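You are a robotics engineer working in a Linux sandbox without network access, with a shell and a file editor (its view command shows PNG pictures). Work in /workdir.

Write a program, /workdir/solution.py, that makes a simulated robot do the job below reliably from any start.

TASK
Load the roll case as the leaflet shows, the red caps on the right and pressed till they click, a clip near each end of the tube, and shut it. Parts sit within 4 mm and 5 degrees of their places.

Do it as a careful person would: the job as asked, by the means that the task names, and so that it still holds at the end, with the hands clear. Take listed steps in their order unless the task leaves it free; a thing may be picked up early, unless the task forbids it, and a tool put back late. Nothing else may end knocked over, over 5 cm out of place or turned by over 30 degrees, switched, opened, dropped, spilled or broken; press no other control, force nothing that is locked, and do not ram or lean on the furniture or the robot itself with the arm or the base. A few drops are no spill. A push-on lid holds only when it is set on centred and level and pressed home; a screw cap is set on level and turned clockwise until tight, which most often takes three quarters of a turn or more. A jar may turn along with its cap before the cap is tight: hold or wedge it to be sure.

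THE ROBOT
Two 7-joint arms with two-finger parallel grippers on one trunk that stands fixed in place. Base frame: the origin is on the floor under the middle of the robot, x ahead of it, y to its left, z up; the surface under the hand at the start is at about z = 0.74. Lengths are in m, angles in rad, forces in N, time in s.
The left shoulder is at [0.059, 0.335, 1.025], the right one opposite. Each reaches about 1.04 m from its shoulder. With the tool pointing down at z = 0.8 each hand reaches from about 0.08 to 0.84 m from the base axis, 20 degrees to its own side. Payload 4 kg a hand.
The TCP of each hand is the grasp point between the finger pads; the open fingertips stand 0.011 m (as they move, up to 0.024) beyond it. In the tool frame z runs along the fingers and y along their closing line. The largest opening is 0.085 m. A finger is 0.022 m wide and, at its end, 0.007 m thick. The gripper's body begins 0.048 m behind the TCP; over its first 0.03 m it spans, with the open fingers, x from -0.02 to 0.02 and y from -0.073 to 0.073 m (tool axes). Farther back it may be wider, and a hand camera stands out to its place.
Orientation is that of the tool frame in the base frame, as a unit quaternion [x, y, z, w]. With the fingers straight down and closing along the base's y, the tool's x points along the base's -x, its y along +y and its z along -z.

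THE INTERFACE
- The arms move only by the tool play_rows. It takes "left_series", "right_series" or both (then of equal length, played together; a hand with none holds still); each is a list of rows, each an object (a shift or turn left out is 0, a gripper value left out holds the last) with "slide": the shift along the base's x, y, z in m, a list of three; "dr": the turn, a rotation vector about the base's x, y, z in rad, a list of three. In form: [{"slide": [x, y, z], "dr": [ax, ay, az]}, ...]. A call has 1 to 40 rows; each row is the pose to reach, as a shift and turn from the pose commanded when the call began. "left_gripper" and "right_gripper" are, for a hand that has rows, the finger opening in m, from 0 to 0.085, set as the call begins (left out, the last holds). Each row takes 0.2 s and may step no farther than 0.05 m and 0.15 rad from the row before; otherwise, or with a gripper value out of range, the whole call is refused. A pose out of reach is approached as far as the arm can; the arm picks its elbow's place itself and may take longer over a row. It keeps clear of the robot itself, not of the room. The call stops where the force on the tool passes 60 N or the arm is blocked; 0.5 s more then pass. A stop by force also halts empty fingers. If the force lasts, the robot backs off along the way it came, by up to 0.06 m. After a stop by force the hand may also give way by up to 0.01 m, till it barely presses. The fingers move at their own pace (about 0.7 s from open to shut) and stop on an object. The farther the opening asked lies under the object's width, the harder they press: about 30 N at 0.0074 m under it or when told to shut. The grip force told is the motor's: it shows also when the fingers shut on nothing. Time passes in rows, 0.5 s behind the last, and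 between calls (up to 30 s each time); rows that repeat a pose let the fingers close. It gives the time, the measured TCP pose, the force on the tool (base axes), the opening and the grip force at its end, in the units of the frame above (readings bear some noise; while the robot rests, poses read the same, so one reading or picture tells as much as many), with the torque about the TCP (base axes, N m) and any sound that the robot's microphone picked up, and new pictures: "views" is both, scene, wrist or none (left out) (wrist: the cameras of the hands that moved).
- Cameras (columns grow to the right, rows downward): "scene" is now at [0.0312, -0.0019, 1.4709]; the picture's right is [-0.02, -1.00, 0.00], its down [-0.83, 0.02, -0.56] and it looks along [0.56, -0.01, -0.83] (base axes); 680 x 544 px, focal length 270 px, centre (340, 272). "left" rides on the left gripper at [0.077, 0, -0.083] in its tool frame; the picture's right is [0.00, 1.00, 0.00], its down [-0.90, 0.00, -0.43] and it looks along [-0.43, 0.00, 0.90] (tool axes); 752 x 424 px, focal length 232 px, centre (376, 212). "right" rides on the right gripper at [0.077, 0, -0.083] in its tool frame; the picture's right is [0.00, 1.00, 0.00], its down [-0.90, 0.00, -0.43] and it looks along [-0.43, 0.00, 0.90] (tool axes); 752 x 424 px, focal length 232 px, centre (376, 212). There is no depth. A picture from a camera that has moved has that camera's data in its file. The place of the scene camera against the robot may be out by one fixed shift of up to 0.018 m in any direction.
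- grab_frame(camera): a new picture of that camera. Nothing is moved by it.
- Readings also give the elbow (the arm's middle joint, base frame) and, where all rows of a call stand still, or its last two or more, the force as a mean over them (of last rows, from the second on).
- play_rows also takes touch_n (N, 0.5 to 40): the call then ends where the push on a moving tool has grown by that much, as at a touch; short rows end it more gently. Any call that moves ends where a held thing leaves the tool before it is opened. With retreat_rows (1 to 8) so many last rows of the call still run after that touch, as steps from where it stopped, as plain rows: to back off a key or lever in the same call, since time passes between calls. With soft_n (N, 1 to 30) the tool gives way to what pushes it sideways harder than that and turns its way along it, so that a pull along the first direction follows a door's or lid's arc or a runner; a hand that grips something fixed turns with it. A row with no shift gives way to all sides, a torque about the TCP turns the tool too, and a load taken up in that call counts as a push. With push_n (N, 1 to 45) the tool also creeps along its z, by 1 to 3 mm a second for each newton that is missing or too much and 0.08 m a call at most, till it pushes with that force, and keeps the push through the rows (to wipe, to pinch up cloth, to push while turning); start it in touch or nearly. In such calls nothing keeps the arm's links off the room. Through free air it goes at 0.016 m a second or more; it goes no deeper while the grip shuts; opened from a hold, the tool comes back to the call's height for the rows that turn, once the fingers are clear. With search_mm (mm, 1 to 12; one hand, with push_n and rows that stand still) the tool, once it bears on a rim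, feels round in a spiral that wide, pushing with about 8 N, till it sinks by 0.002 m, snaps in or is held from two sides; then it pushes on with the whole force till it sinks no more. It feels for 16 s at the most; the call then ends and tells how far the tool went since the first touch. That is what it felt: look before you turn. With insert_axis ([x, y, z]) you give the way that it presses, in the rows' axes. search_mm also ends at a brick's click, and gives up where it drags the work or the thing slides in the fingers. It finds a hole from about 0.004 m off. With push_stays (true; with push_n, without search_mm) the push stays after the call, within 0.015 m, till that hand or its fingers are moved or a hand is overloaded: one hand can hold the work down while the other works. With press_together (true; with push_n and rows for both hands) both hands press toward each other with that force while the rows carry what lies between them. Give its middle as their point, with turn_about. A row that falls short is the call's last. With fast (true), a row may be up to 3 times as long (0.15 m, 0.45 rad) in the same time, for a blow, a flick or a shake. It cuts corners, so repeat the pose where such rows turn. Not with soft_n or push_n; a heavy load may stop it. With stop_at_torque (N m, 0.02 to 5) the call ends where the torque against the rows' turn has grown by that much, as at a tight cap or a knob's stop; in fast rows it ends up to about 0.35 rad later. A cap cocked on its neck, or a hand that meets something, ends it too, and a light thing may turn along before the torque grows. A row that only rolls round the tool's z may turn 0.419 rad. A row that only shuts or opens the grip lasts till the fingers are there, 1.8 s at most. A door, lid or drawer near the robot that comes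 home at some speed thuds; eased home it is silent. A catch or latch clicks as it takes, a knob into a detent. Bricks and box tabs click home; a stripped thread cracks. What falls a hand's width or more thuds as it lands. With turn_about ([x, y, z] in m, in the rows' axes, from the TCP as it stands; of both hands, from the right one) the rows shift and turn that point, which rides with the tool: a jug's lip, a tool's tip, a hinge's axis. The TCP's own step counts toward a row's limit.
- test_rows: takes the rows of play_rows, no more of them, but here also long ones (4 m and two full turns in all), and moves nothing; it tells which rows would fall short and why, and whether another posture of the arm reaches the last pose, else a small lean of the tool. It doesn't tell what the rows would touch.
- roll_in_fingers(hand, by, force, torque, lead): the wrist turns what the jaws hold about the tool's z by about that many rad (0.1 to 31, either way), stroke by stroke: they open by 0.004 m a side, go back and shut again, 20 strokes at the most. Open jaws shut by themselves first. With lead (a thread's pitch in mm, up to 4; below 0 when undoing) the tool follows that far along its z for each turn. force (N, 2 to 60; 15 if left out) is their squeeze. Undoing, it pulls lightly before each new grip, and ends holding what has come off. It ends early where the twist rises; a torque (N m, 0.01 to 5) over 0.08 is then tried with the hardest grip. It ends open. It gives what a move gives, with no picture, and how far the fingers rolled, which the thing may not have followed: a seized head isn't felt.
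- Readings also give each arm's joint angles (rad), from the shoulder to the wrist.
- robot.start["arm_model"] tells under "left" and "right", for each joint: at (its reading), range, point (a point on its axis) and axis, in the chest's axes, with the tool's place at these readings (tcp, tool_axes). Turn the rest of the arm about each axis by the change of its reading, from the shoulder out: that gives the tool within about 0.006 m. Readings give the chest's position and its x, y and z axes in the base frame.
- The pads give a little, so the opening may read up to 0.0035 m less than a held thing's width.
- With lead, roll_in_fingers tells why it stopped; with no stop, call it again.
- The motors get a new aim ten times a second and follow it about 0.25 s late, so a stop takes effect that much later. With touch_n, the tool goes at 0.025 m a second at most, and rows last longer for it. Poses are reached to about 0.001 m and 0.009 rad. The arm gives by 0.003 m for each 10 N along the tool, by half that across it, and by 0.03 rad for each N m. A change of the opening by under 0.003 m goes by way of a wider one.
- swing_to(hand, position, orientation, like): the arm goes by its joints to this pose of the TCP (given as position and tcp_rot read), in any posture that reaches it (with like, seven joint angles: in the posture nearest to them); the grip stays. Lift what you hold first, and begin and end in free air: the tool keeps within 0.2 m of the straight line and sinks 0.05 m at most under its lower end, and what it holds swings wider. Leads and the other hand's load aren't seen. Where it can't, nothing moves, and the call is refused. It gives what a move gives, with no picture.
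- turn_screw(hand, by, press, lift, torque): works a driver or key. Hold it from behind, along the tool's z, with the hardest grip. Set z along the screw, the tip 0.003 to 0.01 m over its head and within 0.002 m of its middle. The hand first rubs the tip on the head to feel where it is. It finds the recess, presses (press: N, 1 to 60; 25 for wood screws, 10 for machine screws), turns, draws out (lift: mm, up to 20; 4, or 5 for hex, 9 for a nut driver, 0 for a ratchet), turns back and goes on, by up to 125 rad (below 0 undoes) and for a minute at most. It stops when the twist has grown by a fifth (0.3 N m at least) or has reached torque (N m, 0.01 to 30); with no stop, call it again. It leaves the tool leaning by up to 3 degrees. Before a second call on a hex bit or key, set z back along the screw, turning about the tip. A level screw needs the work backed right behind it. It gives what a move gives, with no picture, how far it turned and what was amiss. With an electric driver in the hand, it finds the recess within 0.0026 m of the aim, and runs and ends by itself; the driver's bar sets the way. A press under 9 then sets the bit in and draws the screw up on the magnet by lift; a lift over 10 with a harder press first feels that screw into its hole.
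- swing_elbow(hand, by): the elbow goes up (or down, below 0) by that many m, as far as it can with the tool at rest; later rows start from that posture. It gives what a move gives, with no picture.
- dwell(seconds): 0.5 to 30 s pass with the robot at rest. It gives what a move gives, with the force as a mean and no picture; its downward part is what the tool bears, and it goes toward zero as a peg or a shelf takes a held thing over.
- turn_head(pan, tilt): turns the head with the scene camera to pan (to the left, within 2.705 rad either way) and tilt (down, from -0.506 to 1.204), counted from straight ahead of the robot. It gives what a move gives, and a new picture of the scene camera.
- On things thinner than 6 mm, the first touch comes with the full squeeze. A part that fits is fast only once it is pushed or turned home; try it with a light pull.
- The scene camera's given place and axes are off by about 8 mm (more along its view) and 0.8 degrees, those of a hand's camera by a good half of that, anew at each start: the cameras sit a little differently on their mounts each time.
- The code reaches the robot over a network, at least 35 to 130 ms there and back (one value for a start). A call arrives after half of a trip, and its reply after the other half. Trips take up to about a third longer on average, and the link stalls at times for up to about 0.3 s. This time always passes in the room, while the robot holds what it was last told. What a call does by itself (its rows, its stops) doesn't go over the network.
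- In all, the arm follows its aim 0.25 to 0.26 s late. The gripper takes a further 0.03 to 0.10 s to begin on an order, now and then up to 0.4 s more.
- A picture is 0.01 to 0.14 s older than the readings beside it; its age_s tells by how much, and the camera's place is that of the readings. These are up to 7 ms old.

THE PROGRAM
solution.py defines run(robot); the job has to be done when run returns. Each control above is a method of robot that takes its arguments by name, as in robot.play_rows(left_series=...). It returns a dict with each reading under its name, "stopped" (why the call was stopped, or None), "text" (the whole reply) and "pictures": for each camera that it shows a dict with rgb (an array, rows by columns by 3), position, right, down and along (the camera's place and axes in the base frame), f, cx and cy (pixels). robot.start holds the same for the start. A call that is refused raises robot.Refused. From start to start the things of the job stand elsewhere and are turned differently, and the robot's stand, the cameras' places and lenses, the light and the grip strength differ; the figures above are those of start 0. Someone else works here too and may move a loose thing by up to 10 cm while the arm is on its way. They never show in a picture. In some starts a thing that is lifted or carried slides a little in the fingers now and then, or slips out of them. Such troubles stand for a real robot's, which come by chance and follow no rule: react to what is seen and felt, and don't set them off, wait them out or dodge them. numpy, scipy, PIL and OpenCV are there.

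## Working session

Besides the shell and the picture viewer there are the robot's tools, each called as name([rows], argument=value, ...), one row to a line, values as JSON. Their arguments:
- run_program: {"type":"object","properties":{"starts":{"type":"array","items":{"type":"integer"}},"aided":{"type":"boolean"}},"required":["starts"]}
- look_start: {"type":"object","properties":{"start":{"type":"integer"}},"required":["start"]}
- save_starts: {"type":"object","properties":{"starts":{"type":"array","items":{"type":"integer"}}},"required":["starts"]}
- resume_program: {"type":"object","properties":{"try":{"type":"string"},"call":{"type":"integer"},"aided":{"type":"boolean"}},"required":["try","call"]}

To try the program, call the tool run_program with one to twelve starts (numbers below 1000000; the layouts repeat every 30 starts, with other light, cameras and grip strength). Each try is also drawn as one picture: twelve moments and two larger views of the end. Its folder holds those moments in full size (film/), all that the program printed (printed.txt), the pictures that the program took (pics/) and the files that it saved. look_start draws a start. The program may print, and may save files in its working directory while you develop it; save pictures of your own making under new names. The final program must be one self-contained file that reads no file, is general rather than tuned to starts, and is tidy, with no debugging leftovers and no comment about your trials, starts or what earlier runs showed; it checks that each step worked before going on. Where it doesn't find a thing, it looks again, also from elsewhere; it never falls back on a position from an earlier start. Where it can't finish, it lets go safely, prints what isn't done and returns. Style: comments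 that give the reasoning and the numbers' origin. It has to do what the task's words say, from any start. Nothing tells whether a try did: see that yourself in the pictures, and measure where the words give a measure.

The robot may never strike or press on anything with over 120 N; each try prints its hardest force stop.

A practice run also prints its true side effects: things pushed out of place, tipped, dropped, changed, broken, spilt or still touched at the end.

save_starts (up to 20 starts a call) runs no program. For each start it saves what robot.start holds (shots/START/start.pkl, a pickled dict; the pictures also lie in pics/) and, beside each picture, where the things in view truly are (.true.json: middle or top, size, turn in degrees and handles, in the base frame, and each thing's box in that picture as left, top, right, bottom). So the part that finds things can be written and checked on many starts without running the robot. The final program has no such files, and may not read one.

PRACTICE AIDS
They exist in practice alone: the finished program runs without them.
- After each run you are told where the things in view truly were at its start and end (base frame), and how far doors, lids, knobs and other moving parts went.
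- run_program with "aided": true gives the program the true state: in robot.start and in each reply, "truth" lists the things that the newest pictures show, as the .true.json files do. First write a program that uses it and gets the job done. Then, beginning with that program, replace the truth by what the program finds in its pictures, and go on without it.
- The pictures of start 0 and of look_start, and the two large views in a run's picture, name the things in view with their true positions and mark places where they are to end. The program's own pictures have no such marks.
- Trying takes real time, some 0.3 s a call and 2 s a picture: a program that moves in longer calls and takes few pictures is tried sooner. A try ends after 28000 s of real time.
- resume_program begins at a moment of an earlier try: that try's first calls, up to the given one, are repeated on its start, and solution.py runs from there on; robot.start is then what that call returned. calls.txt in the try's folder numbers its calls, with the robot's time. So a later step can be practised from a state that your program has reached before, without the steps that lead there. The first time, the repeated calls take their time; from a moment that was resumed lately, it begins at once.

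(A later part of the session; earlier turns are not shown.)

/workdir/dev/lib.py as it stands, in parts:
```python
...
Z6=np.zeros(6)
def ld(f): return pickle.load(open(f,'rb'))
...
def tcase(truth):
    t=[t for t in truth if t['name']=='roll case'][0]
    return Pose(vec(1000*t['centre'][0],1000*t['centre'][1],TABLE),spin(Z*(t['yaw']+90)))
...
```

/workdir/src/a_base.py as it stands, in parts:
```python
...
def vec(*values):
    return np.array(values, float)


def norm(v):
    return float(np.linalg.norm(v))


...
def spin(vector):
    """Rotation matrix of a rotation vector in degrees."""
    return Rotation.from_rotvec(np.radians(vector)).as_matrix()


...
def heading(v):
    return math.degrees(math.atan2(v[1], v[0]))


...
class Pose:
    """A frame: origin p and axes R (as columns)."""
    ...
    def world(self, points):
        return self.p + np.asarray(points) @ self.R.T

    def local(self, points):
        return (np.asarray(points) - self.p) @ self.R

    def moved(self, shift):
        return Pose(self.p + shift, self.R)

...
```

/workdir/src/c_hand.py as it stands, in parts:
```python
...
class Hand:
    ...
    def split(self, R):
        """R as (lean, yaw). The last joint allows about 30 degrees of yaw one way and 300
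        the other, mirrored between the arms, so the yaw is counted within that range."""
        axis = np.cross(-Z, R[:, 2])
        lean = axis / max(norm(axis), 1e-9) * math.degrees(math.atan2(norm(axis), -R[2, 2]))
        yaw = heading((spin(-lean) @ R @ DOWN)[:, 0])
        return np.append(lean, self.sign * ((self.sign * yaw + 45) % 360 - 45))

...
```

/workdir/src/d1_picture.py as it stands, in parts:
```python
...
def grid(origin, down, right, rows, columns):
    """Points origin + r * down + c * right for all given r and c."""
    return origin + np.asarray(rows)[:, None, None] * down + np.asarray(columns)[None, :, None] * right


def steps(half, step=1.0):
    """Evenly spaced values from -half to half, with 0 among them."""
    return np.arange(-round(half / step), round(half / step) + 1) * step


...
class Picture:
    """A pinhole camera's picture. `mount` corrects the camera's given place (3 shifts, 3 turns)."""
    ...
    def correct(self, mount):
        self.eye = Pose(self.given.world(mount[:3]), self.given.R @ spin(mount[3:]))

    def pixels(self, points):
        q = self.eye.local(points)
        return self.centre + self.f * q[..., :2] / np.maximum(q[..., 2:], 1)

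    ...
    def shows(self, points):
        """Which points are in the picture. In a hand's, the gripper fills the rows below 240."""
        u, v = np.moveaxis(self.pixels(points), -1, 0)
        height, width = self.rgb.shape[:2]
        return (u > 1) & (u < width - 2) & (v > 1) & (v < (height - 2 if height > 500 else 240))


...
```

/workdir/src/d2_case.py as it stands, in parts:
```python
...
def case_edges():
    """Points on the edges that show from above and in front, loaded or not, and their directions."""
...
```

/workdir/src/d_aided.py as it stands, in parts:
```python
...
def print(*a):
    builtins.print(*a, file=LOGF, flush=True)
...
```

View /workdir/dev/a.png

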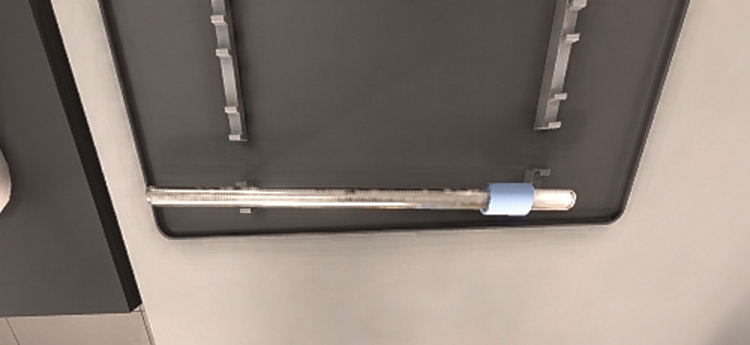

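```bash
cd /workdir; for d in runs/03[45]_start*; do echo -n "${d:5} : "; awk '/STEP fit_clip/{on=1;t=0} on&&/ide clip/&&/force on the tool changed/{t++} on&&/^l #/&&/ide clip/{match($0,/F\[[^]]*\]/); f2=f1; f1=f; f=substr($0,RSTART,RLENGTH)} on&&/^l #/&&/ g3[345]\./&&f1!=""&&prev~/ide clip/&&prev~/ g2/{printf "t%d %s %s | ",t,f2,f1; on=0} {if($0~/^l #/)prev=$0}' $d/log.txt | tr -d ' ' ; echo; done; grep -nE "SEE held roll spindle|^!!|STEP (thr|push)" runs/035_start75/log.txt | cut -c1-150 | head -24
```

```text
034_start6 : t0F[-0.1,-0.3,0.0]F[0.8,0.3,1.7]|t2F[-0.7,-0.8,0.3]F[-0.3,-0.3,-1.0]|
034_start61 : t0F[0.6,-0.6,0.4]F[-0.3,0.2,-2.2]|t0F[0.1,1.0,-1.2]F[0.2,-0.2,-0.7]|
034_start63 : t0F[-0.2,0.3,-1.2]F[0.6,0.8,-1.4]|t0F[0.5,-0.7,0.4]F[-0.4,-0.3,-0.1]|
034_start64 : t0F[-0.2,0.1,-0.6]F[-0.7,-0.9,-1.8]|t0F[0.5,0.6,1.5]F[1.1,-1.3,0.4]|
034_start65 : t0F[-0.1,0.0,-0.2]F[0.3,0.0,-0.4]|t0F[-0.1,-0.6,-1.0]F[-0.5,0.3,0.5]|
034_start67 : t0F[0.2,-0.3,0.3]F[0.0,-0.8,-0.7]|t0F[-0.1,-0.4,0.3]F[-0.1,0.1,-1.0]|
034_start88 : t0F[0.2,-0.4,0.3]F[0.4,-1.3,0.6]|t0F[1.7,0.1,0.0]F[1.1,-0.6,1.3]|
034_start90 : 
035_start64 : t0F[0.4,-0.3,-0.4]F[-0.9,-0.4,-0.6]|t0F[1.3,-0.4,0.0]F[-1.4,0.4,0.7]|
035_start69 : t0F[-0.7,-0.3,-0.3]F[0.5,-0.6,0.1]|t0F[-0.2,0.0,0.1]F[0.2,-0.4,-0.2]|
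035_start70 : t4F[-3.0,21.0,-1.2]F[-4.4,22.5,-0.6]|t0F[-0.3,1.0,0.4]F[0.2,0.2,0.8]|
035_start71 : t0F[-0.8,0.4,-0.2]F[0.4,0.2,-0.4]|t0F[0.9,-0.4,-0.9]F[-0.5,0.9,0.4]|
035_start72 : t0F[-0.1,-0.3,0.4]F[-0.2,-0.1,0.4]|t0F[0.9,0.2,-0.2]F[-0.3,-0.8,0.0]|
035_start73 : t0F[0.3,0.5,0.2]F[-0.3,-0.8,-0.9]|t0F[0.3,-0.1,-0.7]F[-0.2,-0.6,-0.6]|
035_start75 : t0F[0.8,-0.6,-0.4]F[0.5,0.2,-0.6]|t0F[-1.3,-0.4,0.5]F[0.4,-0.4,0.2]|
035_start76 : t0F[-0.3,0.5,0.4]F[0.3,-0.1,0.2]|t0F[0.1,-0.8,-0.7]F[0.2,0.1,0.7]|
035_start77 : t0F[-0.5,0.7,-0.6]F[-0.1,0.3,1.4]|t0F[-0.7,1.1,-0.1]F[0.6,1.3,1.3]|
035_start90 : t0F[0.5,0.2,0.4]F[-0.3,1.1,0.2]|t0F[1.4,-1.0,-0.1]F[0.7,0.0,0.1]|
127:STEP thread_spindle parchment roll 79.0 # 130
175:SEE held roll spindle [140.1  -0.   14. ] [143.6   0.   15.5] tilt -0.5 err [0.  0.2 1.3]
212:STEP push_spindle parchment roll 79.0 # 216
303:STEP thread_spindle aluminium foil roll 21.0 # 301
348:SEE held roll spindle [141.1  -0.   15.6] [144.5  -0.   16.8] tilt -0.0 err [0.6 0.2 1.5]
391:STEP push_spindle aluminium foil roll 21.0 # 389
472:STEP thread_spindle clear film roll -37.0 # 464
519:SEE held roll spindle [141.9   0.   16.3] [144.5  -0.   16.9] tilt 0.5 err [-0.5 -0.6  0.4]
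581:SEE held roll spindle [144.5  -0.   16.9] [143.9  -0.   16.6] tilt 0.5 err [-0.7  0.3  0. ]
641:SEE held roll spindle [143.9  -0.   16.6] [144.7  -0.   16.7] tilt 0.6 err [-0.3 -0.2  0.3]
699:SEE held roll spindle [144.7  -0.   16.7] [143.7  -0.   15.5] tilt 0.3 err [-0.1 -0.1 -0. ]
744:!! the spindle did not slide through the roll
767:STEP thread_spindle clear film roll -37.0 # 752
813:SEE held roll spindle [141.9  -0.   14.7] [143.9   0.   16.3] tilt 0.1 err [-1.3 -0.5  1.2]
875:SEE held roll spindle [143.9   0.   16.3] [145.2   0.   16.5] tilt 0.1 err [ 0.  -0.4  1.2]
935:SEE held roll spindle [145.2   0.   16.5] [144.1   0.   14.7] tilt 0.2 err [-0.3  0.  -1. ]
994:SEE held roll spindle [144.1   0.   14.7] [144.1  -0.   15.4] tilt 0.2 err [-0.4 -0.2  0.2]
1044:!! the spindle did not slide through the roll
1068:STEP thread_spindle clear film roll -37.0 # 1044
1114:SEE held roll spindle [143.5  -0.   14.6] [145.5   0.   16.8] tilt -0.4 err [-0.4 -0.4  1.2]
1151:STEP push_spindle clear film roll -37.0 # 1128
1601:!! the tube did not go down into its pockets
1656:!! no guide tube is in sight
1700:!! no guide tube is in sight
```

```bash
cd /workdir; f(){ sed -n $1p runs/035_start75/log.txt | sed -E "s/, /,/g; s/  +/ /g; s/ q\[[^]]*\]//; s/\. / /g; s/stopped in row ([0-9]+) \([a-z]+ hand\): the force on the tool changed.*/TOUCH/" | cut -c1-140 | grep -vE "swing_elbow|fitcase"; }; f 528,562; echo ...; f 1114,1152 | tail -22; grep -E "SEE laid|SEE case|SEE fitcase 112" runs/035_start75/log.txt | head -16
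```

```text
l #523 672.5 [486 455 910.] F[1.0,0.5,-0.1] g11.6 s51 HOLD spindle [145 0.3 17 ] t93
l #524 673.7 [436 565 900.] F[0.0,0.0,-0.6] g11.6 s52 HOLD spindle [144.3 -0.4 16.9] t95
 pic 57 scene checkcase
r #526 675.5 [ 402 -604 1070.] F[-0.4,0.5,-0.9] g85.2 s66
r #528 677.5 [ 435 -485 1046.] F[-0.3,0.2,0.3] g85.2 s58
r #529 678.7 [ 466 -362 1023.] F[-0.7,-0.2,-0.6] g85.2 s54
r #530 679.9 [ 494 -238 997.] F[0.0,0.2,0.4] g85.2 s51
r #531 681.6 [550 -35 955.] F[-0.8,0.1,-0.8] g85.2 s56
r #532 683.0 [584 86 907.] F[0.0,-0.2,0.3] g85.2 s56
 pic 58 right laid
SEE laid clear film roll [-44.1 2.9 36 ] err [-0.5 -0.3 0 ] 6.1
r #534 685.6 [552 65 890.] F[-0.4,0.4,-0.1] g45.9 s46
r #535 687.4 [519 44 873.] F[-0.2,0.1,0.2] g45.9 s34
r #536 688.5 [503 35 864.] F[-0.1,0.5,-0.5] g45.9 s27
r #538 691.3 [525 40 819.] F[-0.2,0.0,0.0] g45.9 s48
r #539 692.2 [523 38 818.] F[-0.2,-1.1,1.1] g45.9 s48
r #540 693.2 [524 39 817.] F[-0.5,0.3,0.8] g45.9 s48
r #541 694.2 [522 39 818.] F[-0.1,0.8,0.0] g45.9 s48
r #542 695.1 [524 38 818.] F[0.7,1.0,0.2] g45.9 s48
r #543 696.9 [538 40 790.] F[-0.6,-1.4,-0.1] g46.2 s48
r #544 697.9 [537 41 790.] F[-0.4,0.5,0.7] g36.8 s48
r #545 698.9 [538 38 810.] F[0.5,-0.9,-1.1] g36.8 s48 HOLD ilm roll [38.7 0.5 14 ] t90
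l #546 699.8 [456 565 841.] F[0.8,-0.2,0.0] g11.6 s51 HOLD spindle [144.7 0.3 16.8] t95
l #547 700.8 [456 562 842.] F[1.0,-0.1,-0.2] g11.6 s50 HOLD spindle [144.6 -0.2 17.4] t95
l #548 701.8 [455 561 841.] F[0.1,0.2,-0.9] g11.6 s51 HOLD spindle [145.3 0.6 17.5] t95
l #549 702.7 [456 561 841.] F[-0.1,0.2,0.3] g11.6 s51 HOLD spindle [144.2 0.4 16.8] t95
l #550 704.2 [457 552 840.] F[-0.4,-0.1,-0.4] g11.6 s50 HOLD spindle [145.1 -0.1 15.9] t95 TOUCH
l #551 705.4 [437 562 899.] F[-0.3,-0.7,0.0] g11.6 s51 HOLD spindle [144.3 0.3 15.7] t95
STEP withdraw right # 551
r #552 706.9 [535 42 790.] F[-0.3,-0.4,-0.8] g36.8 s46
r #553 707.9 [535 42 791.] F[-0.7,0.1,-0.8] g46.1 s46
r #554 708.8 [513 39 836.] F[0.3,0.0,-0.9] g46.1 s46
r #555 710.7 [489 -89 959.] F[0.1,0.3,-1.0] g46.1 s46
...
r #1109 1427.8 [ 467 -346 1016.] F[0.4,-0.3,0.1] g85.3 s53
r #1110 1428.9 [ 498 -220 992.] F[-0.7,0.7,0.0] g84.8 s52
r #1111 1430.5 [554 -6 947.] F[0.1,-0.8,-0.6] g85.2 s56
r #1112 1431.8 [577 77 906.] F[0.4,-0.6,0.8] g85.2 s59
 pic 92 right laid
SEE laid clear film roll [-36.2 5.8 36 ] err [ 0.1 -0.5 1 ] 5.7
r #1114 1433.7 [546 59 889.] F[-0.1,-0.5,-0.6] g46.3 s47
r #1115 1435.5 [512 38 872.] F[-0.4,-1.3,0.5] g46.3 s32
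r #1117 1438.8 [495 30 863.] F[-0.9,0.6,-0.4] g46.3 s43
r #1118 1439.8 [515 32 817.] F[-0.4,0.4,-0.4] g46.3 s43
r #1119 1440.7 [518 35 819.] F[0.6,-0.1,-0.5] g46.3 s43
r #1120 1441.7 [518 34 818.] F[0.3,-0.2,0.2] g46.3 s43
r #1121 1443.5 [528 38 790.] F[0.2,0.3,0.9] g46.3 s43
r #1122 1444.6 [529 38 792.] F[1.0,-1.1,2.8] g37.1 s43
r #1123 1445.6 [531 33 810.] F[1.0,-0.5,-1.6] g37.1 s43 HOLD ilm roll [38.7 0.4 17.4] t90
l #1124 1446.7 [444 557 842.] F[0.3,-1.0,-0.5] g11.4 s65 HOLD spindle [145.7 -0.3 15.2] t96
l #1125 1448.4 [445 557 844.] F[-0.2,0.2,-0.2] g11.4 s66 HOLD spindle [145.8 -0.2 15.3] t96
l #1126 1461.5 [498 253 813.] F[-5.1,-0.1,-0.5] g11.4 s61 HOLD spindle [145.2 0.1 15.6] t92
l #1127 1462.9 [498 253 813.] F[-0.1,-0.8,0.2] g28.5 s61 HOLD spindle [146.1 2.7 21.9] t90
l #1128 1463.7 [486 247 858.] F[0.2,0.1,0.0] g28.5 s60
STEP push_spindle clear film roll -37.0 # 1128
l #1129 1465.0 [491 311 820.] F[0.4,0.3,0.4] g8.8 s69
SEE case [566.6  83.3 740. ] 9.47 ([0.567, 0.083, 0.774], 9.0) [-2.2 -0.1 -2.1 -0.6  0.5  0.5] [ 0.6  6.9  1.3  0.4  0.1 -0.1] [  3.4 -16.4   0. ]
SEE fitcase 112 [0. 0.] 0.1 0.658
SEE laid parchment roll [79.3 -1.8 36. ] err [-0.9 -0.2  0. ] 4.6
SEE fitcase 112 [ 0.5 -1.8] -0.3 0.714
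SEE fitcase 112 [ 8.8 -1.7] -0.7 0.659
SEE fitcase 112 [ 0.5 -1.8] -0.3 0.714
SEE fitcase 112 [ 0.5 -1.8] -0.3 0.714
SEE laid aluminium foil roll [22.   1.9 36. ] err [-0.7  2.   1. ] 5.7
SEE fitcase 112 [ 0.5 -1.6] -0.4 0.712
SEE fitcase 112 [ 7.8 -1.8] -0.4 0.671
SEE fitcase 112 [ 7.8 -1.8] -0.3 0.704
SEE laid clear film roll [-44.1   2.9  36. ] err [-0.5 -0.3  0. ] 6.1
SEE laid clear film roll [-43.9   4.7  36. ] err [-0.4  0.5  1. ] 5.9
SEE laid clear film roll [-44.7   4.9  36. ] err [-0.3  0.5  1. ] 5.6
SEE laid clear film roll [-45.5   3.   36. ] err [-0.7  0.6  1. ] 6.1
SEE laid clear film roll [-43.9   3.7  36. ] err [-0.2  0.6  1. ] 6.1
```

```bash
cd /workdir; python - <<'E'
exec(open('/workdir/dev/lib.py').read())
last=None
for f in sorted(glob.glob('/workdir/runs/035_start75/p*.pkl')):
    p=ld(f)
    s=[(np.round(1000*np.array(t['centre'])).tolist()[:2],t.get('yaw')+90) for t in p['truth'] if t['name']=='roll case']
    if not s or not p['case']: continue
    s+=[p['case'][0][:2].round(1).tolist(), round(heading(p['case'][1][:,0]),1)]
    if s!=last and int(f.split('/')[-1][1:4])>12: print(f.split('/')[-1],s)
    last=s
E
grep -nE -A3 "followcase" runs/035_start75/log.txt | grep -E "fitcase|STEP|pic" | cut -c1-70 | head -44 | pr -2 -t -w 150
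```

```text
p016_left_rodamong.pkl [([567.0, 83.0], 9.0), [566.6, 83.3], 9.5]
p031_left_rodamong.pkl [([568.0, 82.0], 9.0), [566.6, 83.3], 9.5]
p053_right_rodamong.pkl [([568.0, 82.0], 9.0), [574.6, 82.8], 9.2]
p059_right_heldrod.pkl [([568.0, 81.0], 9.0), [574.6, 82.8], 9.2]
p082_right_heldrod.pkl [([568.0, 79.0], 9.0), [574.6, 82.8], 9.2]
p087_right_rodamong.pkl [([568.0, 78.0], 10.0), [567.8, 77.8], 9.6]
65:  pic 14 scene followcase						   471-SEE fitcase 112 [ 7.8 -1.8] -0.3 0.704
66-SEE fitcase 0 [0. 0.] -0.0 0.706					   472-STEP thread_spindle clear film roll -37.0 # 464
67-STEP lay_roll parchment roll 79.0 # 72				   765:	 pic 68 scene followcase
68-  pic 15 scene rod							   766-SEE fitcase 0 [0. 0.] 0.0 0.7
125:  pic 21 scene followcase						   767-STEP thread_spindle clear film roll -37.0 # 752
126-SEE fitcase 0 [0. 0.] -0.0 0.709					   768-	 pic 69 scene rod
127-STEP thread_spindle parchment roll 79.0 # 130			   1065:  pic 85 scene followcase
128-  pic 22 scene rod							   1066-SEE fitcase 0 [0. 0.] 0.0 0.623
238:  pic 29 scene followcase						   1067-SEE fitcase 112 [-7.5 -3.9] 0.4 0.712
239-SEE fitcase 0 [0. 0.] -0.0 0.667					   1068-STEP thread_spindle clear film roll -37.0 # 1044
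240-SEE fitcase 112 [ 0.5 -1.8] -0.3 0.714				   1169:  pic 93 scene followcase
241-STEP lay_roll aluminium foil roll 21.0 # 242			   1170-SEE fitcase 0 [0. 0.] -0.0 0.713
300:  pic 36 scene followcase						   1171-STEP press_cap 79.0 # 1146
301-SEE fitcase 0 [0. 0.] -0.0 0.665					   1172-  pic 94 scene fitting
302-SEE fitcase 112 [ 0.5 -1.8] -0.3 0.714				   1222:  pic 99 scene followcase
303-STEP thread_spindle aluminium foil roll 21.0 # 301			   1223-SEE fitcase 0 [0. 0.] -0.0 0.715
409:  pic 44 scene followcase						   1224-STEP press_cap 21.0 # 1199
410-SEE fitcase 0 [0. 0.] -0.0 0.666					   1225-  pic 100 scene fitting
411-SEE fitcase 112 [ 0.5 -1.6] -0.4 0.712				   1275:  pic 105 scene followcase
412-STEP lay_roll clear film roll -37.0 # 407				   1276-SEE fitcase 0 [0. 0.] -0.0 0.719
469:  pic 51 scene followcase						   1277-STEP press_cap -37.0 # 1252
470-SEE fitcase 0 [0. 0.] -0.0 0.667					   1278-  pic 106 scene fitting
```

```bash
cd /workdir; cat src/d2_case.py; ls runs/035_start75/*scene* | sed 's|.*/||' | tr '\n' ' '; ls runs/*/*followcase* | wc -l
```

```text
# ---------------------------------------------------------------- finding the case
# PAPER, FOIL and FILM are printed in white on the dark floor of the case. They give its
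# place, and seen from several sides they also give the hand cameras' errors on their mounts.

PRINT_Z = 6.3
WORDS = ((79, 48), (21, 37), (-37, 38))     # x and half length of each word, 20 mm tall
LETTERS = vec((80.8, 40.7), (78.1, 21.6), (80.9, 2.5), (78.9, -16.9), (79.8, -37.7),
              (22.8, 29.5), (21.1, 4.8), (21.1, -12.7), (18.4, -24.4),
              (-35.2, 30.5), (-37.0, 13.7), (-39.7, 1.9), (-36.9, -25.4))


def floor_of(case, xs, ys):
    return grid(case.at(0, 0, PRINT_Z), case.R[:, 0], case.R[:, 1], xs, ys)


def find_print(picture, guess, reach, turn):
    """The case's pose that fits the three words best, within reach (mm) and turn of a guess."""
    xs, ys = steps(94, 2), steps(76, 2)
    bars = sum(np.outer(abs(xs - x) <= 10, abs(ys) <= half) for x, half in WORDS)[xs > -70]
    bars = cv2.GaussianBlur(bars.astype(np.float32), None, 1)
    best = 0.0, None
    for angle in steps(turn, 2):
        case = Pose(guess.p, guess.R @ spin(Z * angle))
        us, vs = steps(94 + reach, 2)[np.sum(xs <= -70):], steps(76 + reach, 2)
        grey = cv2.morphologyEx(picture.colours(floor_of(case, us, vs)).min(2), cv2.MORPH_CLOSE, np.ones((5, 5)))
        fit = cv2.matchTemplate(grey, bars, cv2.TM_CCOEFF_NORMED)
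        i, j = np.unravel_index(fit.argmax(), fit.shape)
        if fit[i, j] > best[0]:
            shift = case.R @ vec(peak(fit[:, j], steps(reach, 2)), peak(fit[i], steps(reach, 2)), 0)
            best = fit[i, j], case.moved(shift)
    if best[0] < 0.55:
        raise Trouble("the case's print is not in sight")
    return best[1]


def find_letters(picture, case):
    """The letters that stand alone near their places: their points in the case, and pixels."""
    xs, ys = steps(100, 0.5), steps(64, 0.5)
    floor = floor_of(case, xs, ys)
    grey = picture.colours(floor).mean(2)
    strokes = cv2.morphologyEx(grey, cv2.MORPH_TOPHAT, np.ones((25, 25), np.uint8))
    brightest = np.maximum(cv2.dilate(cv2.blur(strokes, (3, 3)), np.ones((31, 31), np.uint8)), 40)
    _, _, stats, middles = cv2.connectedComponentsWithStats((strokes > brightest / 2).astype(np.uint8))
    found = []
    for (_, _, width, height, _), (column, row) in zip(stats[1:], middles[1:]):
        spot = vec(xs[0] + row / 2, ys[0] + column / 2)
        k = np.argmin(np.hypot(*(LETTERS - spot).T))
        if norm(LETTERS[k] - spot) < 6 and 34 < height < 48 and width < 56:
            found.append((np.append(LETTERS[k], PRINT_Z), picture.pixels(case.at(*spot, PRINT_Z))))
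    return found


def adjust(case, views):
    """The case's pose and the cameras' errors that explain the letters of all views best.
    `views` has a list of (picture, letters) for each camera. Also gives the misfit in pixels."""
    def unpack(v):
        return Pose(case.p + vec(v[0], v[1], 0), case.R @ spin(Z * v[2])), v[3:].reshape(-1, 6)

    def misfit(v):
        pose, mounts = unpack(v)
        errors = [v[3:] / np.tile((20, 20, 20, 2, 2, 2), len(views))]
        for mount, pictures in zip(mounts, views):
            for picture, letters in pictures:
                picture.correct(mount)
                points, pixels = map(np.array, zip(*letters))
                errors.append((picture.pixels(pose.world(points)) - pixels).ravel())
        return np.concatenate(errors)

    fit = optimize.least_squares(misfit, np.zeros(3 + 6 * len(views)), loss="soft_l1", f_scale=0.4)
    return *unpack(fit.x), float(np.median(abs(misfit(fit.x))))


def case_edges():
    """Points on the edges that show from above and in front, loaded or not, and their directions."""
    top = HINGE + spin(Y * LID_OPEN) @ (-X * (LID - 2))
    lines = [((-108, -WALL, 0), (-108, WALL, 0)), ((-108, -157, 35), (-108, 157, 35)), (top - Y * WALL, top + Y * WALL)]
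    for side in (1, -1):
        y = side * WALL
        lines += [(HINGE + Y * (y + side), top + Y * (y + side)), ((-108, y, 0), (-108, y, RIM))]
        lines += [((a, y, RIM), (b, y, RIM)) for a, b in ((-108, -50), (-24, 8), (34, 66), (92, 108))]
    return np.array([(a + unit(b - a) * run, unit(b - a)) for a, b in np.array(lines, float)
                     for run in np.arange(4, norm(b - a), 16 if a[1] != b[1] else 8)]).transpose(1, 0, 2)


def fit_case(picture, guess, reach, turn):
    """The case's pose, within reach (mm) and turn of a guess, that puts its edges on the picture's,
    and how well it does. Each round searches more finely about the best of the one before."""
    points, directions = case_edges()
    shown = picture.shows(guess.world(points))
    points, directions = points[shown], directions[shown]
    # The lid is as bright as the table; it stands out by its purple tint.
    look = cv2.GaussianBlur(picture.rgb @ np.float32([[0.33, 3], [0.33, -3], [0.33, 0]]), (0, 0), 0.6)
    slopes = np.dstack(np.gradient(look, axis=(0, 1)))
    best = 0.0, guess
    for step in (4, 1, 0.25):
        shifts = grid(0, X, Y, steps(reach, step), steps(reach, step)).reshape(-1, 1, 3)
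        for case in [Pose(best[1].p, best[1].R @ spin(Z * angle)) for angle in steps(turn, step / 2.5)]:
            spots = case.world(points)
            along = picture.pixels(spots + directions @ case.R.T) - picture.pixels(spots)
            found = cv2.remap(slopes, picture.pixels(spots + shifts).astype(np.float32), None, cv2.INTER_LINEAR)
            edge = np.linalg.norm(found[..., :2] * along[:, :1] - found[..., 2:] * along[:, 1:], axis=2) / np.hypot(*along.T)
            fit = (edge / (edge + 5)).mean(1)
            if fit.max() > best[0]:
                best = fit.max(), case.moved(shifts[fit.argmax(), 0])
        reach, turn = min(reach, step * 1.5), min(turn, step * 0.6)
    return best[::-1]


def rim_shift(picture, case, x):
    """How far to the left of their places a picture shows the side walls, whose tops are lighter
    than their inner faces. That is what remains of the camera's error near this x."""
    ts, found = steps(5, 0.25), []
    for side in (1, -1):
        points = grid(case.at(x, side * (WALL - 5), RIM), case.R[:, 0], case.R[:, 1], steps(3), ts)
        found.append(peak(side * ndimage.gaussian_filter1d(picture.colours(points).mean((0, 2)), 3, order=1), ts))
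    return np.mean(found) if np.ptp(found) < 4 else 0.0
p001_scene_survey.pkl p027_scene_checkcase.pkl p117_scene_fitting.pkl p123_scene_fitting.pkl 107
```

```bash
cd /workdir; for d in runs/03[2345]_start*; do echo -n "${d:5}:$(ls $d/*scene_survey* 2>/dev/null | wc -l),$(ls $d/*followcase* 2>/dev/null| wc -l),$(ls $d/*checkcase* 2>/dev/null| wc -l) "; done; echo; grep -l "has been moved" runs/*/log.txt | tr '\n' ' '
```

```text
032_start87:0,3,0 033_start87:0,3,1 034_start6:2,0,12 034_start61:2,0,11 034_start63:2,15,13 034_start64:2,0,11 034_start65:2,0,11 034_start67:2,0,13 034_start88:2,0,11 034_start90:2,11,9 035_start64:1,0,5 035_start69:1,0,2 035_start70:1,0,2 035_start71:1,0,7 035_start72:2,12,9 035_start73:1,0,3 035_start75:1,0,1 035_start76:1,0,3 035_start77:1,0,7 035_start90:2,9,3 
runs/034_start88/log.txt 
```

```bash
cd /workdir; cat > dev/t28.py <<'E'
exec(open('/workdir/dev/lib.py').read())
def contrasts(slopes,picture,case,shifts,points,directions):
    spots = case.world(points)
    along = picture.pixels(spots + directions @ case.R.T) - picture.pixels(spots)
    found = cv2.remap(slopes, picture.pixels(spots + shifts).astype(np.float32), None, cv2.INTER_LINEAR)
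    edge = (found[..., :2] * along[:, :1] - found[..., 2:] * along[:, 1:]) / np.hypot(*along.T)[:,None]
    return edge/(np.linalg.norm(edge,axis=2,keepdims=True)+5)
def fit2(picture, guess, reach, turn, like=None):
    points, directions = case_edges()
    shown = picture.shows(guess.world(points))
    look = cv2.GaussianBlur(picture.rgb @ np.float32([[0.33, 3], [0.33, -3], [0.33, 0]]), (0, 0), 0.6)
    slopes = np.dstack(np.gradient(look, axis=(0, 1)))
    best = -1.0, guess, None
    for step in (4, 1, 0.25):
        shifts = grid(0, X, Y, steps(reach, step), steps(reach, step)).reshape(-1, 1, 3)
        for case in [Pose(best[1].p, best[1].R @ spin(Z * angle)) for angle in steps(turn, step / 2.5)]:
            e=contrasts(slopes,picture,case,shifts,points,directions)*shown[:,None]
            fit = np.linalg.norm(e,axis=2).mean(1) if like is None else (e*like).sum((1,2))/(like*like).sum()
            if fit.max() > best[0]:
                best = fit.max(), case.moved(shifts[fit.argmax(), 0]), e[fit.argmax()]
        reach, turn = min(reach, step * 1.5), min(turn, step * 0.6)
    return best
rng=np.random.default_rng(0)
for d in sorted(glob.glob('/workdir/runs/03[45]_start*')):
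    S=sorted(glob.glob(d+'/p00[12]_scene_survey.pkl')); F=sorted(glob.glob(d+'/*followcase*')+glob.glob(d+'/*checkcase*'))
    if len(F)<5: continue
    he=ld(F[-1])['head_error']
    def P(f):
        p=ld(f); q=Picture(p,Z6); q.correct(np.append(he@q.given.R,np.zeros(3))); q.truth=p['truth']; return q
    r=P(S[-1]); t0=tcase(r.truth); s0,w,like=fit2(r,t0,12,3.2)
    print(d[-11:],t0.local(w.p)[:2],round(s0,2))
    for f in F[::2]:
        p=P(f); t=tcase(p.truth); g=Pose(w.p+vec(*rng.uniform(-20,20,2),0),w.R@spin(Z*rng.uniform(-3,3)))
        mv=t0.local(t.p)[:2]; R=112 if norm(mv)>20 else 32
        a=fit2(p,g,R,16 if R>40 else 5); b=fit2(p,g,R,16 if R>40 else 5,like); st=fit2(p,w,0,0,like)[0]
        print('   ',f.split('/')[-1][1:17],mv,'old',w.local(a[1].p)[:2]-mv,'new',w.local(b[1].p)[:2]-mv,round(heading((w.R.T@b[1].R)[:,0]),1),round(b[0],2),'stayed',round(st,2))
E
python dev/t28.py | cut -c1-110 | pr -2 -t -w 220 | tr -s '\t ' ' '
```

```text
/034_start6 [-0.82 0.95] 0.75 034_start88 [-0.73 -0.17] 0.68
 020_scene_checkc [0. 0.] old [-0.79 0.25] new [-0.02 0.04] 0.0 0.89 stayed 0.89 013_scene_checkc [0. 0.] old [-0.28 0.16] new [ 0.02 -0.02] 0.1 0.99 stayed 0.99
 036_scene_checkc [ 0.07 -1. ] old [-0.54 -1. ] new [ 0.18 -0.46] -0.1 1.0 stayed 0.95 035_scene_checkc [0. 0.] old [0.73 1.74] new [0.05 0.29] 0.0 0.88 stayed 0.88
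 051_scene_checkc [ 0.07 -1. ] old [ 0.04 -0.57] new [ 0.02 -0.32] -0.1 0.99 stayed 0.95 050_scene_checkc [0. 0.] old [0.35 1.81] new [-0.04 0.18] 0.1 0.89 stayed 0.89
 066_scene_checkc [ 0.07 -1. ] old [-0.54 -1.15] new [ 0.18 -0.61] -0.1 0.99 stayed 0.95 064_scene_checkc [0. 0.] old [-0.21 -0.15] new [ 0.03 -0.1 ] 0.1 0.97 stayed 0.97
 078_scene_checkc [ 0.07 -1. ] old [-0.41 -0.93] new [ 0.04 -0.15] -0.1 0.97 stayed 0.93 081_scene_checkc [0. 0.] old [-0.06 -0.15] new [-0.12 0.09] -0.0 0.91 stayed 0.91
 102_scene_checkc [ 0.07 -1. ] old [-0.18 -0.99] new [-0.5 0.25] -0.2 0.8 stayed 0.77 115_scene_checkc [0. 0.] old [ 0.18 -0.11] new [-0.48 0.5 ] -0.1 0.83 stayed 0.82
034_start61 [-2.17 0.52] 0.72 034_start90 [-0.55 -1.48] 0.75
 020_scene_checkc [0. 0.] old [ 0.07 -0.34] new [ 0.01 -0.09] -0.1 0.85 stayed 0.85 013_scene_checkc [0. 0.] old [-0.14 0.21] new [-0.14 0.21] 0.0 1.0 stayed 1.0
 035_scene_checkc [0. 0.] old [ 0.01 -0.18] new [ 0.26 -0.12] 0.1 0.85 stayed 0.85 020_scene_checkc [0. 0.] old [-0.24 0.33] new [-0.25 0.08] -0.0 0.84 stayed 0.84
 050_scene_checkc [0. 0.] old [ 0.15 -0.12] new [0.09 0.12] 0.3 0.83 stayed 0.81 028_scene_checkc [0. 0.] old [-0.11 0.23] new [-0.11 0.23] -0.0 1.0 stayed 1.0
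 064_scene_checkc [0. 0.] old [ 0.25 -0.02] new [ 0. -0.08] 0.0 0.98 stayed 0.98 035_scene_checkc [0. 0.] old [-0.18 0.56] new [-0.44 0.32] -0.0 0.86 stayed 0.85
 076_scene_checkc [0. 0.] old [0.02 0.06] new [-0.04 0.31] -0.1 0.94 stayed 0.94 043_scene_checkc [0. 0.] old [-0.14 0.3 ] new [-0.39 0.3 ] -0.0 0.97 stayed 0.96
 106_scene_checkc [0. 0.] old [3.92 0.21] new [-0.26 0.47] -0.0 0.86 stayed 0.86 050_scene_checkc [0. 0.] old [ 3. -0.16] new [-0.73 0.7 ] -0.0 0.79 stayed 0.77
034_start63 [-2. -1.14] 0.64 058_scene_checkc [0. 0.] old [-0.44 0.4 ] new [-0.45 0.15] -0.0 0.95 stayed 0.95
 013_scene_checkc [0. 0.] old [0.25 0.29] new [0. 0.34] 0.0 0.99 stayed 0.99 064_scene_checkc [0. 0.] old [-0.54 0.26] new [-0.54 0.26] -0.1 0.95 stayed 0.95
 020_scene_checkc [0. 0.] old [0.43 0.54] new [0.38 0.29] -0.1 0.86 stayed 0.86 070_scene_checkc [0. 0.] old [-0.41 0.04] new [-0.66 0.3 ] -0.1 0.94 stayed 0.94
 028_scene_checkc [0. 0.] old [0.02 0.01] new [0.02 0.01] 0.0 0.98 stayed 0.98 076_scene_follow [0. 0.] old [0.19 0.38] new [-0.56 0.4 ] -0.2 0.93 stayed 0.93
 036_scene_checkc [0. 0.] old [0.13 0.06] new [-0.12 0.11] -0.1 0.97 stayed 0.97 035_start64 [-1.68 -1.34] 0.66
 043_scene_checkc [0. 0.] old [0.27 0.77] new [0.12 0.03] -0.2 0.86 stayed 0.86 027_scene_checkc [0. 0.] old [0.05 0.09] new [0.05 0.09] 0.0 0.98 stayed 0.98
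 050_scene_follow [0. 0.] old [ 0.04 -0.2 ] new [0.09 0.04] -0.0 0.97 stayed 0.97 057_scene_checkc [0. 0.] old [0.06 0.16] new [-0.19 0.15] -0.1 0.94 stayed 0.93
 058_scene_follow [0. 0.] old [0.05 0.51] new [-0.05 0.02] 0.0 0.97 stayed 0.98 109_scene_checkc [-1. -0.05] old [4.86 0.53] new [0.62 0.3 ] -0.1 0.83 stayed 0.82
 065_scene_follow [0. 0.] old [0. 0.74] new [ 0.1 -0.04] 0.0 0.98 stayed 0.98 035_start71 [-1.69 -0.87] 0.74
 073_scene_follow [0. 0.] old [ 9.04 -1.64] new [-0.03 0.2 ] -0.1 0.98 stayed 0.98 027_scene_checkc [0. 0.] old [-0.29 -0.22] new [0.18 0.07] -0.0 0.99 stayed 0.99
 079_scene_follow [0. 0.] old [ 9.12 -1.4 ] new [-0.1 -0.29] -0.1 0.94 stayed 0.94 042_scene_checkc [-0.93 -1.07] old [0.26 1.27] new [0.81 0.81] 0.1 0.96 stayed 0.96
 087_scene_follow [0. 0.] old [0.56 0.33] new [0.02 0.18] -0.1 0.91 stayed 0.91 057_scene_checkc [-0.93 -1.07] old [0.1 0.59] new [0.32 0.86] 0.1 0.96 stayed 0.95
 097_scene_follow [0. 0.] old [0.05 0.41] new [-0.29 -0.03] -0.0 0.89 stayed 0.88 116_scene_checkc [0. 0.] old [ 3.54 -0.29] new [-0.49 -0.14] 0.3 0.76 stayed 0.74
 116_scene_follow [0. 0.] old [27.2 -4.84] new [-0.34 0.26] -0.2 0.88 stayed 0.87 035_start72 [-4.03 1.43] 0.78
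 130_scene_follow [0. 0.] old [0.37 0.5 ] new [-0.47 0.16] -0.1 0.87 stayed 0.86 013_scene_checkc [0. 0.] old [ 0.11 -0.16] new [ 0.11 -0.16] -0.0 1.0 stayed 1.0
034_start64 [-1.7 -1.09] 0.66 020_scene_checkc [0. 0.] old [ 0.15 -0.25] new [-0.11 0.25] 0.1 0.91 stayed 0.91
 020_scene_checkc [0. 0.] old [-0.05 0.15] new [-0.05 0.15] 0.0 0.89 stayed 0.89 027_scene_checkc [0. 0.] old [-0.16 -0.23] new [-0.16 0.02] -0.0 1.0 stayed 1.0
 035_scene_checkc [0. 0.] old [-0.11 0.17] new [-0.1 -0.08] 0.0 0.84 stayed 0.84 035_scene_checkc [0. 0.] old [ 0.04 -0.24] new [0.28 0.02] -0.0 0.89 stayed 0.89
 050_scene_checkc [0. 0.] old [-0.17 0.12] new [-0.17 0.12] -0.0 0.83 stayed 0.83 042_scene_checkc [0. 0.] old [-0.05 -0.36] new [-0.31 -0.11] -0.0 0.98 stayed 0.98
 064_scene_checkc [-1. -0.05] old [ 6.3 -0.05] new [ 0.79 -0.11] -0.0 0.95 stayed 0.95 050_scene_checkc [0. 0.] old [-0.11 -0.39] new [-0.11 -0.14] -0.0 0.91 stayed 0.91
 076_scene_checkc [-1. -0.05] old [5.84 0.3 ] new [0.85 0.01] -0.0 0.94 stayed 0.93 057_scene_checkc [0. 0.] old [-0.05 -0.19] new [-0.3 -0.19] 0.0 0.98 stayed 0.98
 108_scene_checkc [-1. -0.05] old [ 4.3 -0.01] new [0.55 0.02] -0.1 0.84 stayed 0.83 065_scene_follow [0. 0.] old [ 0.12 -0.38] new [-0.14 0.36] -0.0 0.96 stayed 0.96
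034_start65 [5.51 0.7 ] 0.7 077_scene_follow [0. 0.] old [-0.05 -0.28] new [-0.57 0.96] -0.2 0.95 stayed 0.95
 020_scene_checkc [0. 0.] old [-0.02 -0.1 ] new [-0.09 0.14] -0.1 0.9 stayed 0.9 098_scene_follow [0. 0.] old [ 3.42 -0.39] new [-0.85 0.53] -0.2 0.89 stayed 0.88
 035_scene_checkc [0. 0.] old [-0.33 -0.14] new [-0.15 0.17] -0.1 0.88 stayed 0.88 115_scene_checkc [0. 0.] old [ 3.22 -0.29] new [-0.8 0.64] 0.1 0.85 stayed 0.83
 050_scene_checkc [0. 0.] old [-0.15 -0.1 ] new [-0.22 0.14] -0.0 0.94 stayed 0.94 035_start77 [-2.21 1.33] 0.73
 064_scene_checkc [0. 0.] old [-0.18 -0.09] new [-0.24 0.16] -0.1 0.97 stayed 0.96 020_scene_checkc [0. 0.] old [-0.42 0.31] new [-0.42 0.31] 0.1 0.88 stayed 0.88
 076_scene_checkc [0. 0.] old [-0.19 0.24] new [-0.44 0.18] -0.1 0.93 stayed 0.92 035_scene_checkc [0. 0.] old [-0.18 0.27] new [-0.18 0.02] -0.1 0.89 stayed 0.89
 117_scene_checkc [0. 0.] old [-0.42 0.17] new [-0.36 -0.07] -0.3 0.86 stayed 0.85 050_scene_checkc [0. 0.] old [0. 0.04] new [0.01 0.54] 0.0 0.87 stayed 0.86
034_start67 [-2.3 2.71] 0.72 094_scene_checkc [0. 0.] old [-0.3 -0.2] new [-0.77 1.31] -0.4 0.77 stayed 0.75
 020_scene_checkc [0. 0.] old [-0.2 -3.49] new [ 0.32 -0.49] -0.2 0.83 stayed 0.82 035_start90 [-0.8 -1.47] 0.75
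 035_scene_checkc [0. 0.] old [ 0.14 -0.35] new [-0.11 -0.1 ] 0.0 0.85 stayed 0.85 021_scene_follow [0. 0.] old [0.16 0.27] new [0.15 0.02] -0.0 1.0 stayed 1.0
 051_scene_checkc [0. 0.] old [ 0.02 -0.04] new [ 0.02 -0.04] -0.0 0.99 stayed 0.99 029_scene_follow [0. 0.] old [-0.22 0.5 ] new [0.02 0.25] -0.1 0.97 stayed 0.96
 066_scene_checkc [ 1.02 -0.98] old [-1.04 -0.91] new [-1.04 -1.16] 0.1 0.74 stayed 0.72 042_scene_checkc [0. 0.] old [-0.1 -0.15] new [-0.33 0.36] -0.1 0.96 stayed 0.96
 080_scene_checkc [ 1.02 -0.98] old [-0.75 -0.73] new [-0.75 -0.73] 0.0 0.98 stayed 0.96 051_scene_follow [0. 0.] old [-0.4 0.33] new [-0.15 0.32] -0.1 0.95 stayed 0.95
 098_scene_checkc [ 1.02 -0.98] old [-0.74 -0.32] new [-0.74 -0.57] 0.0 0.98 stayed 0.96 071_scene_follow [0. 0.] old [-0.11 -0.13] new [-0.36 0.13] -0.0 0.93 stayed 0.93
 130_scene_checkc [ 1.02 -0.98] old [-1.14 -0.6 ] new [-0.89 -0.6 ] 0.0 0.89 stayed 0.87 106_scene_follow [0. 0.] old [ 3.24 -0.14] new [-0.76 -0.03] -0.1 0.89 stayed 0.88
```

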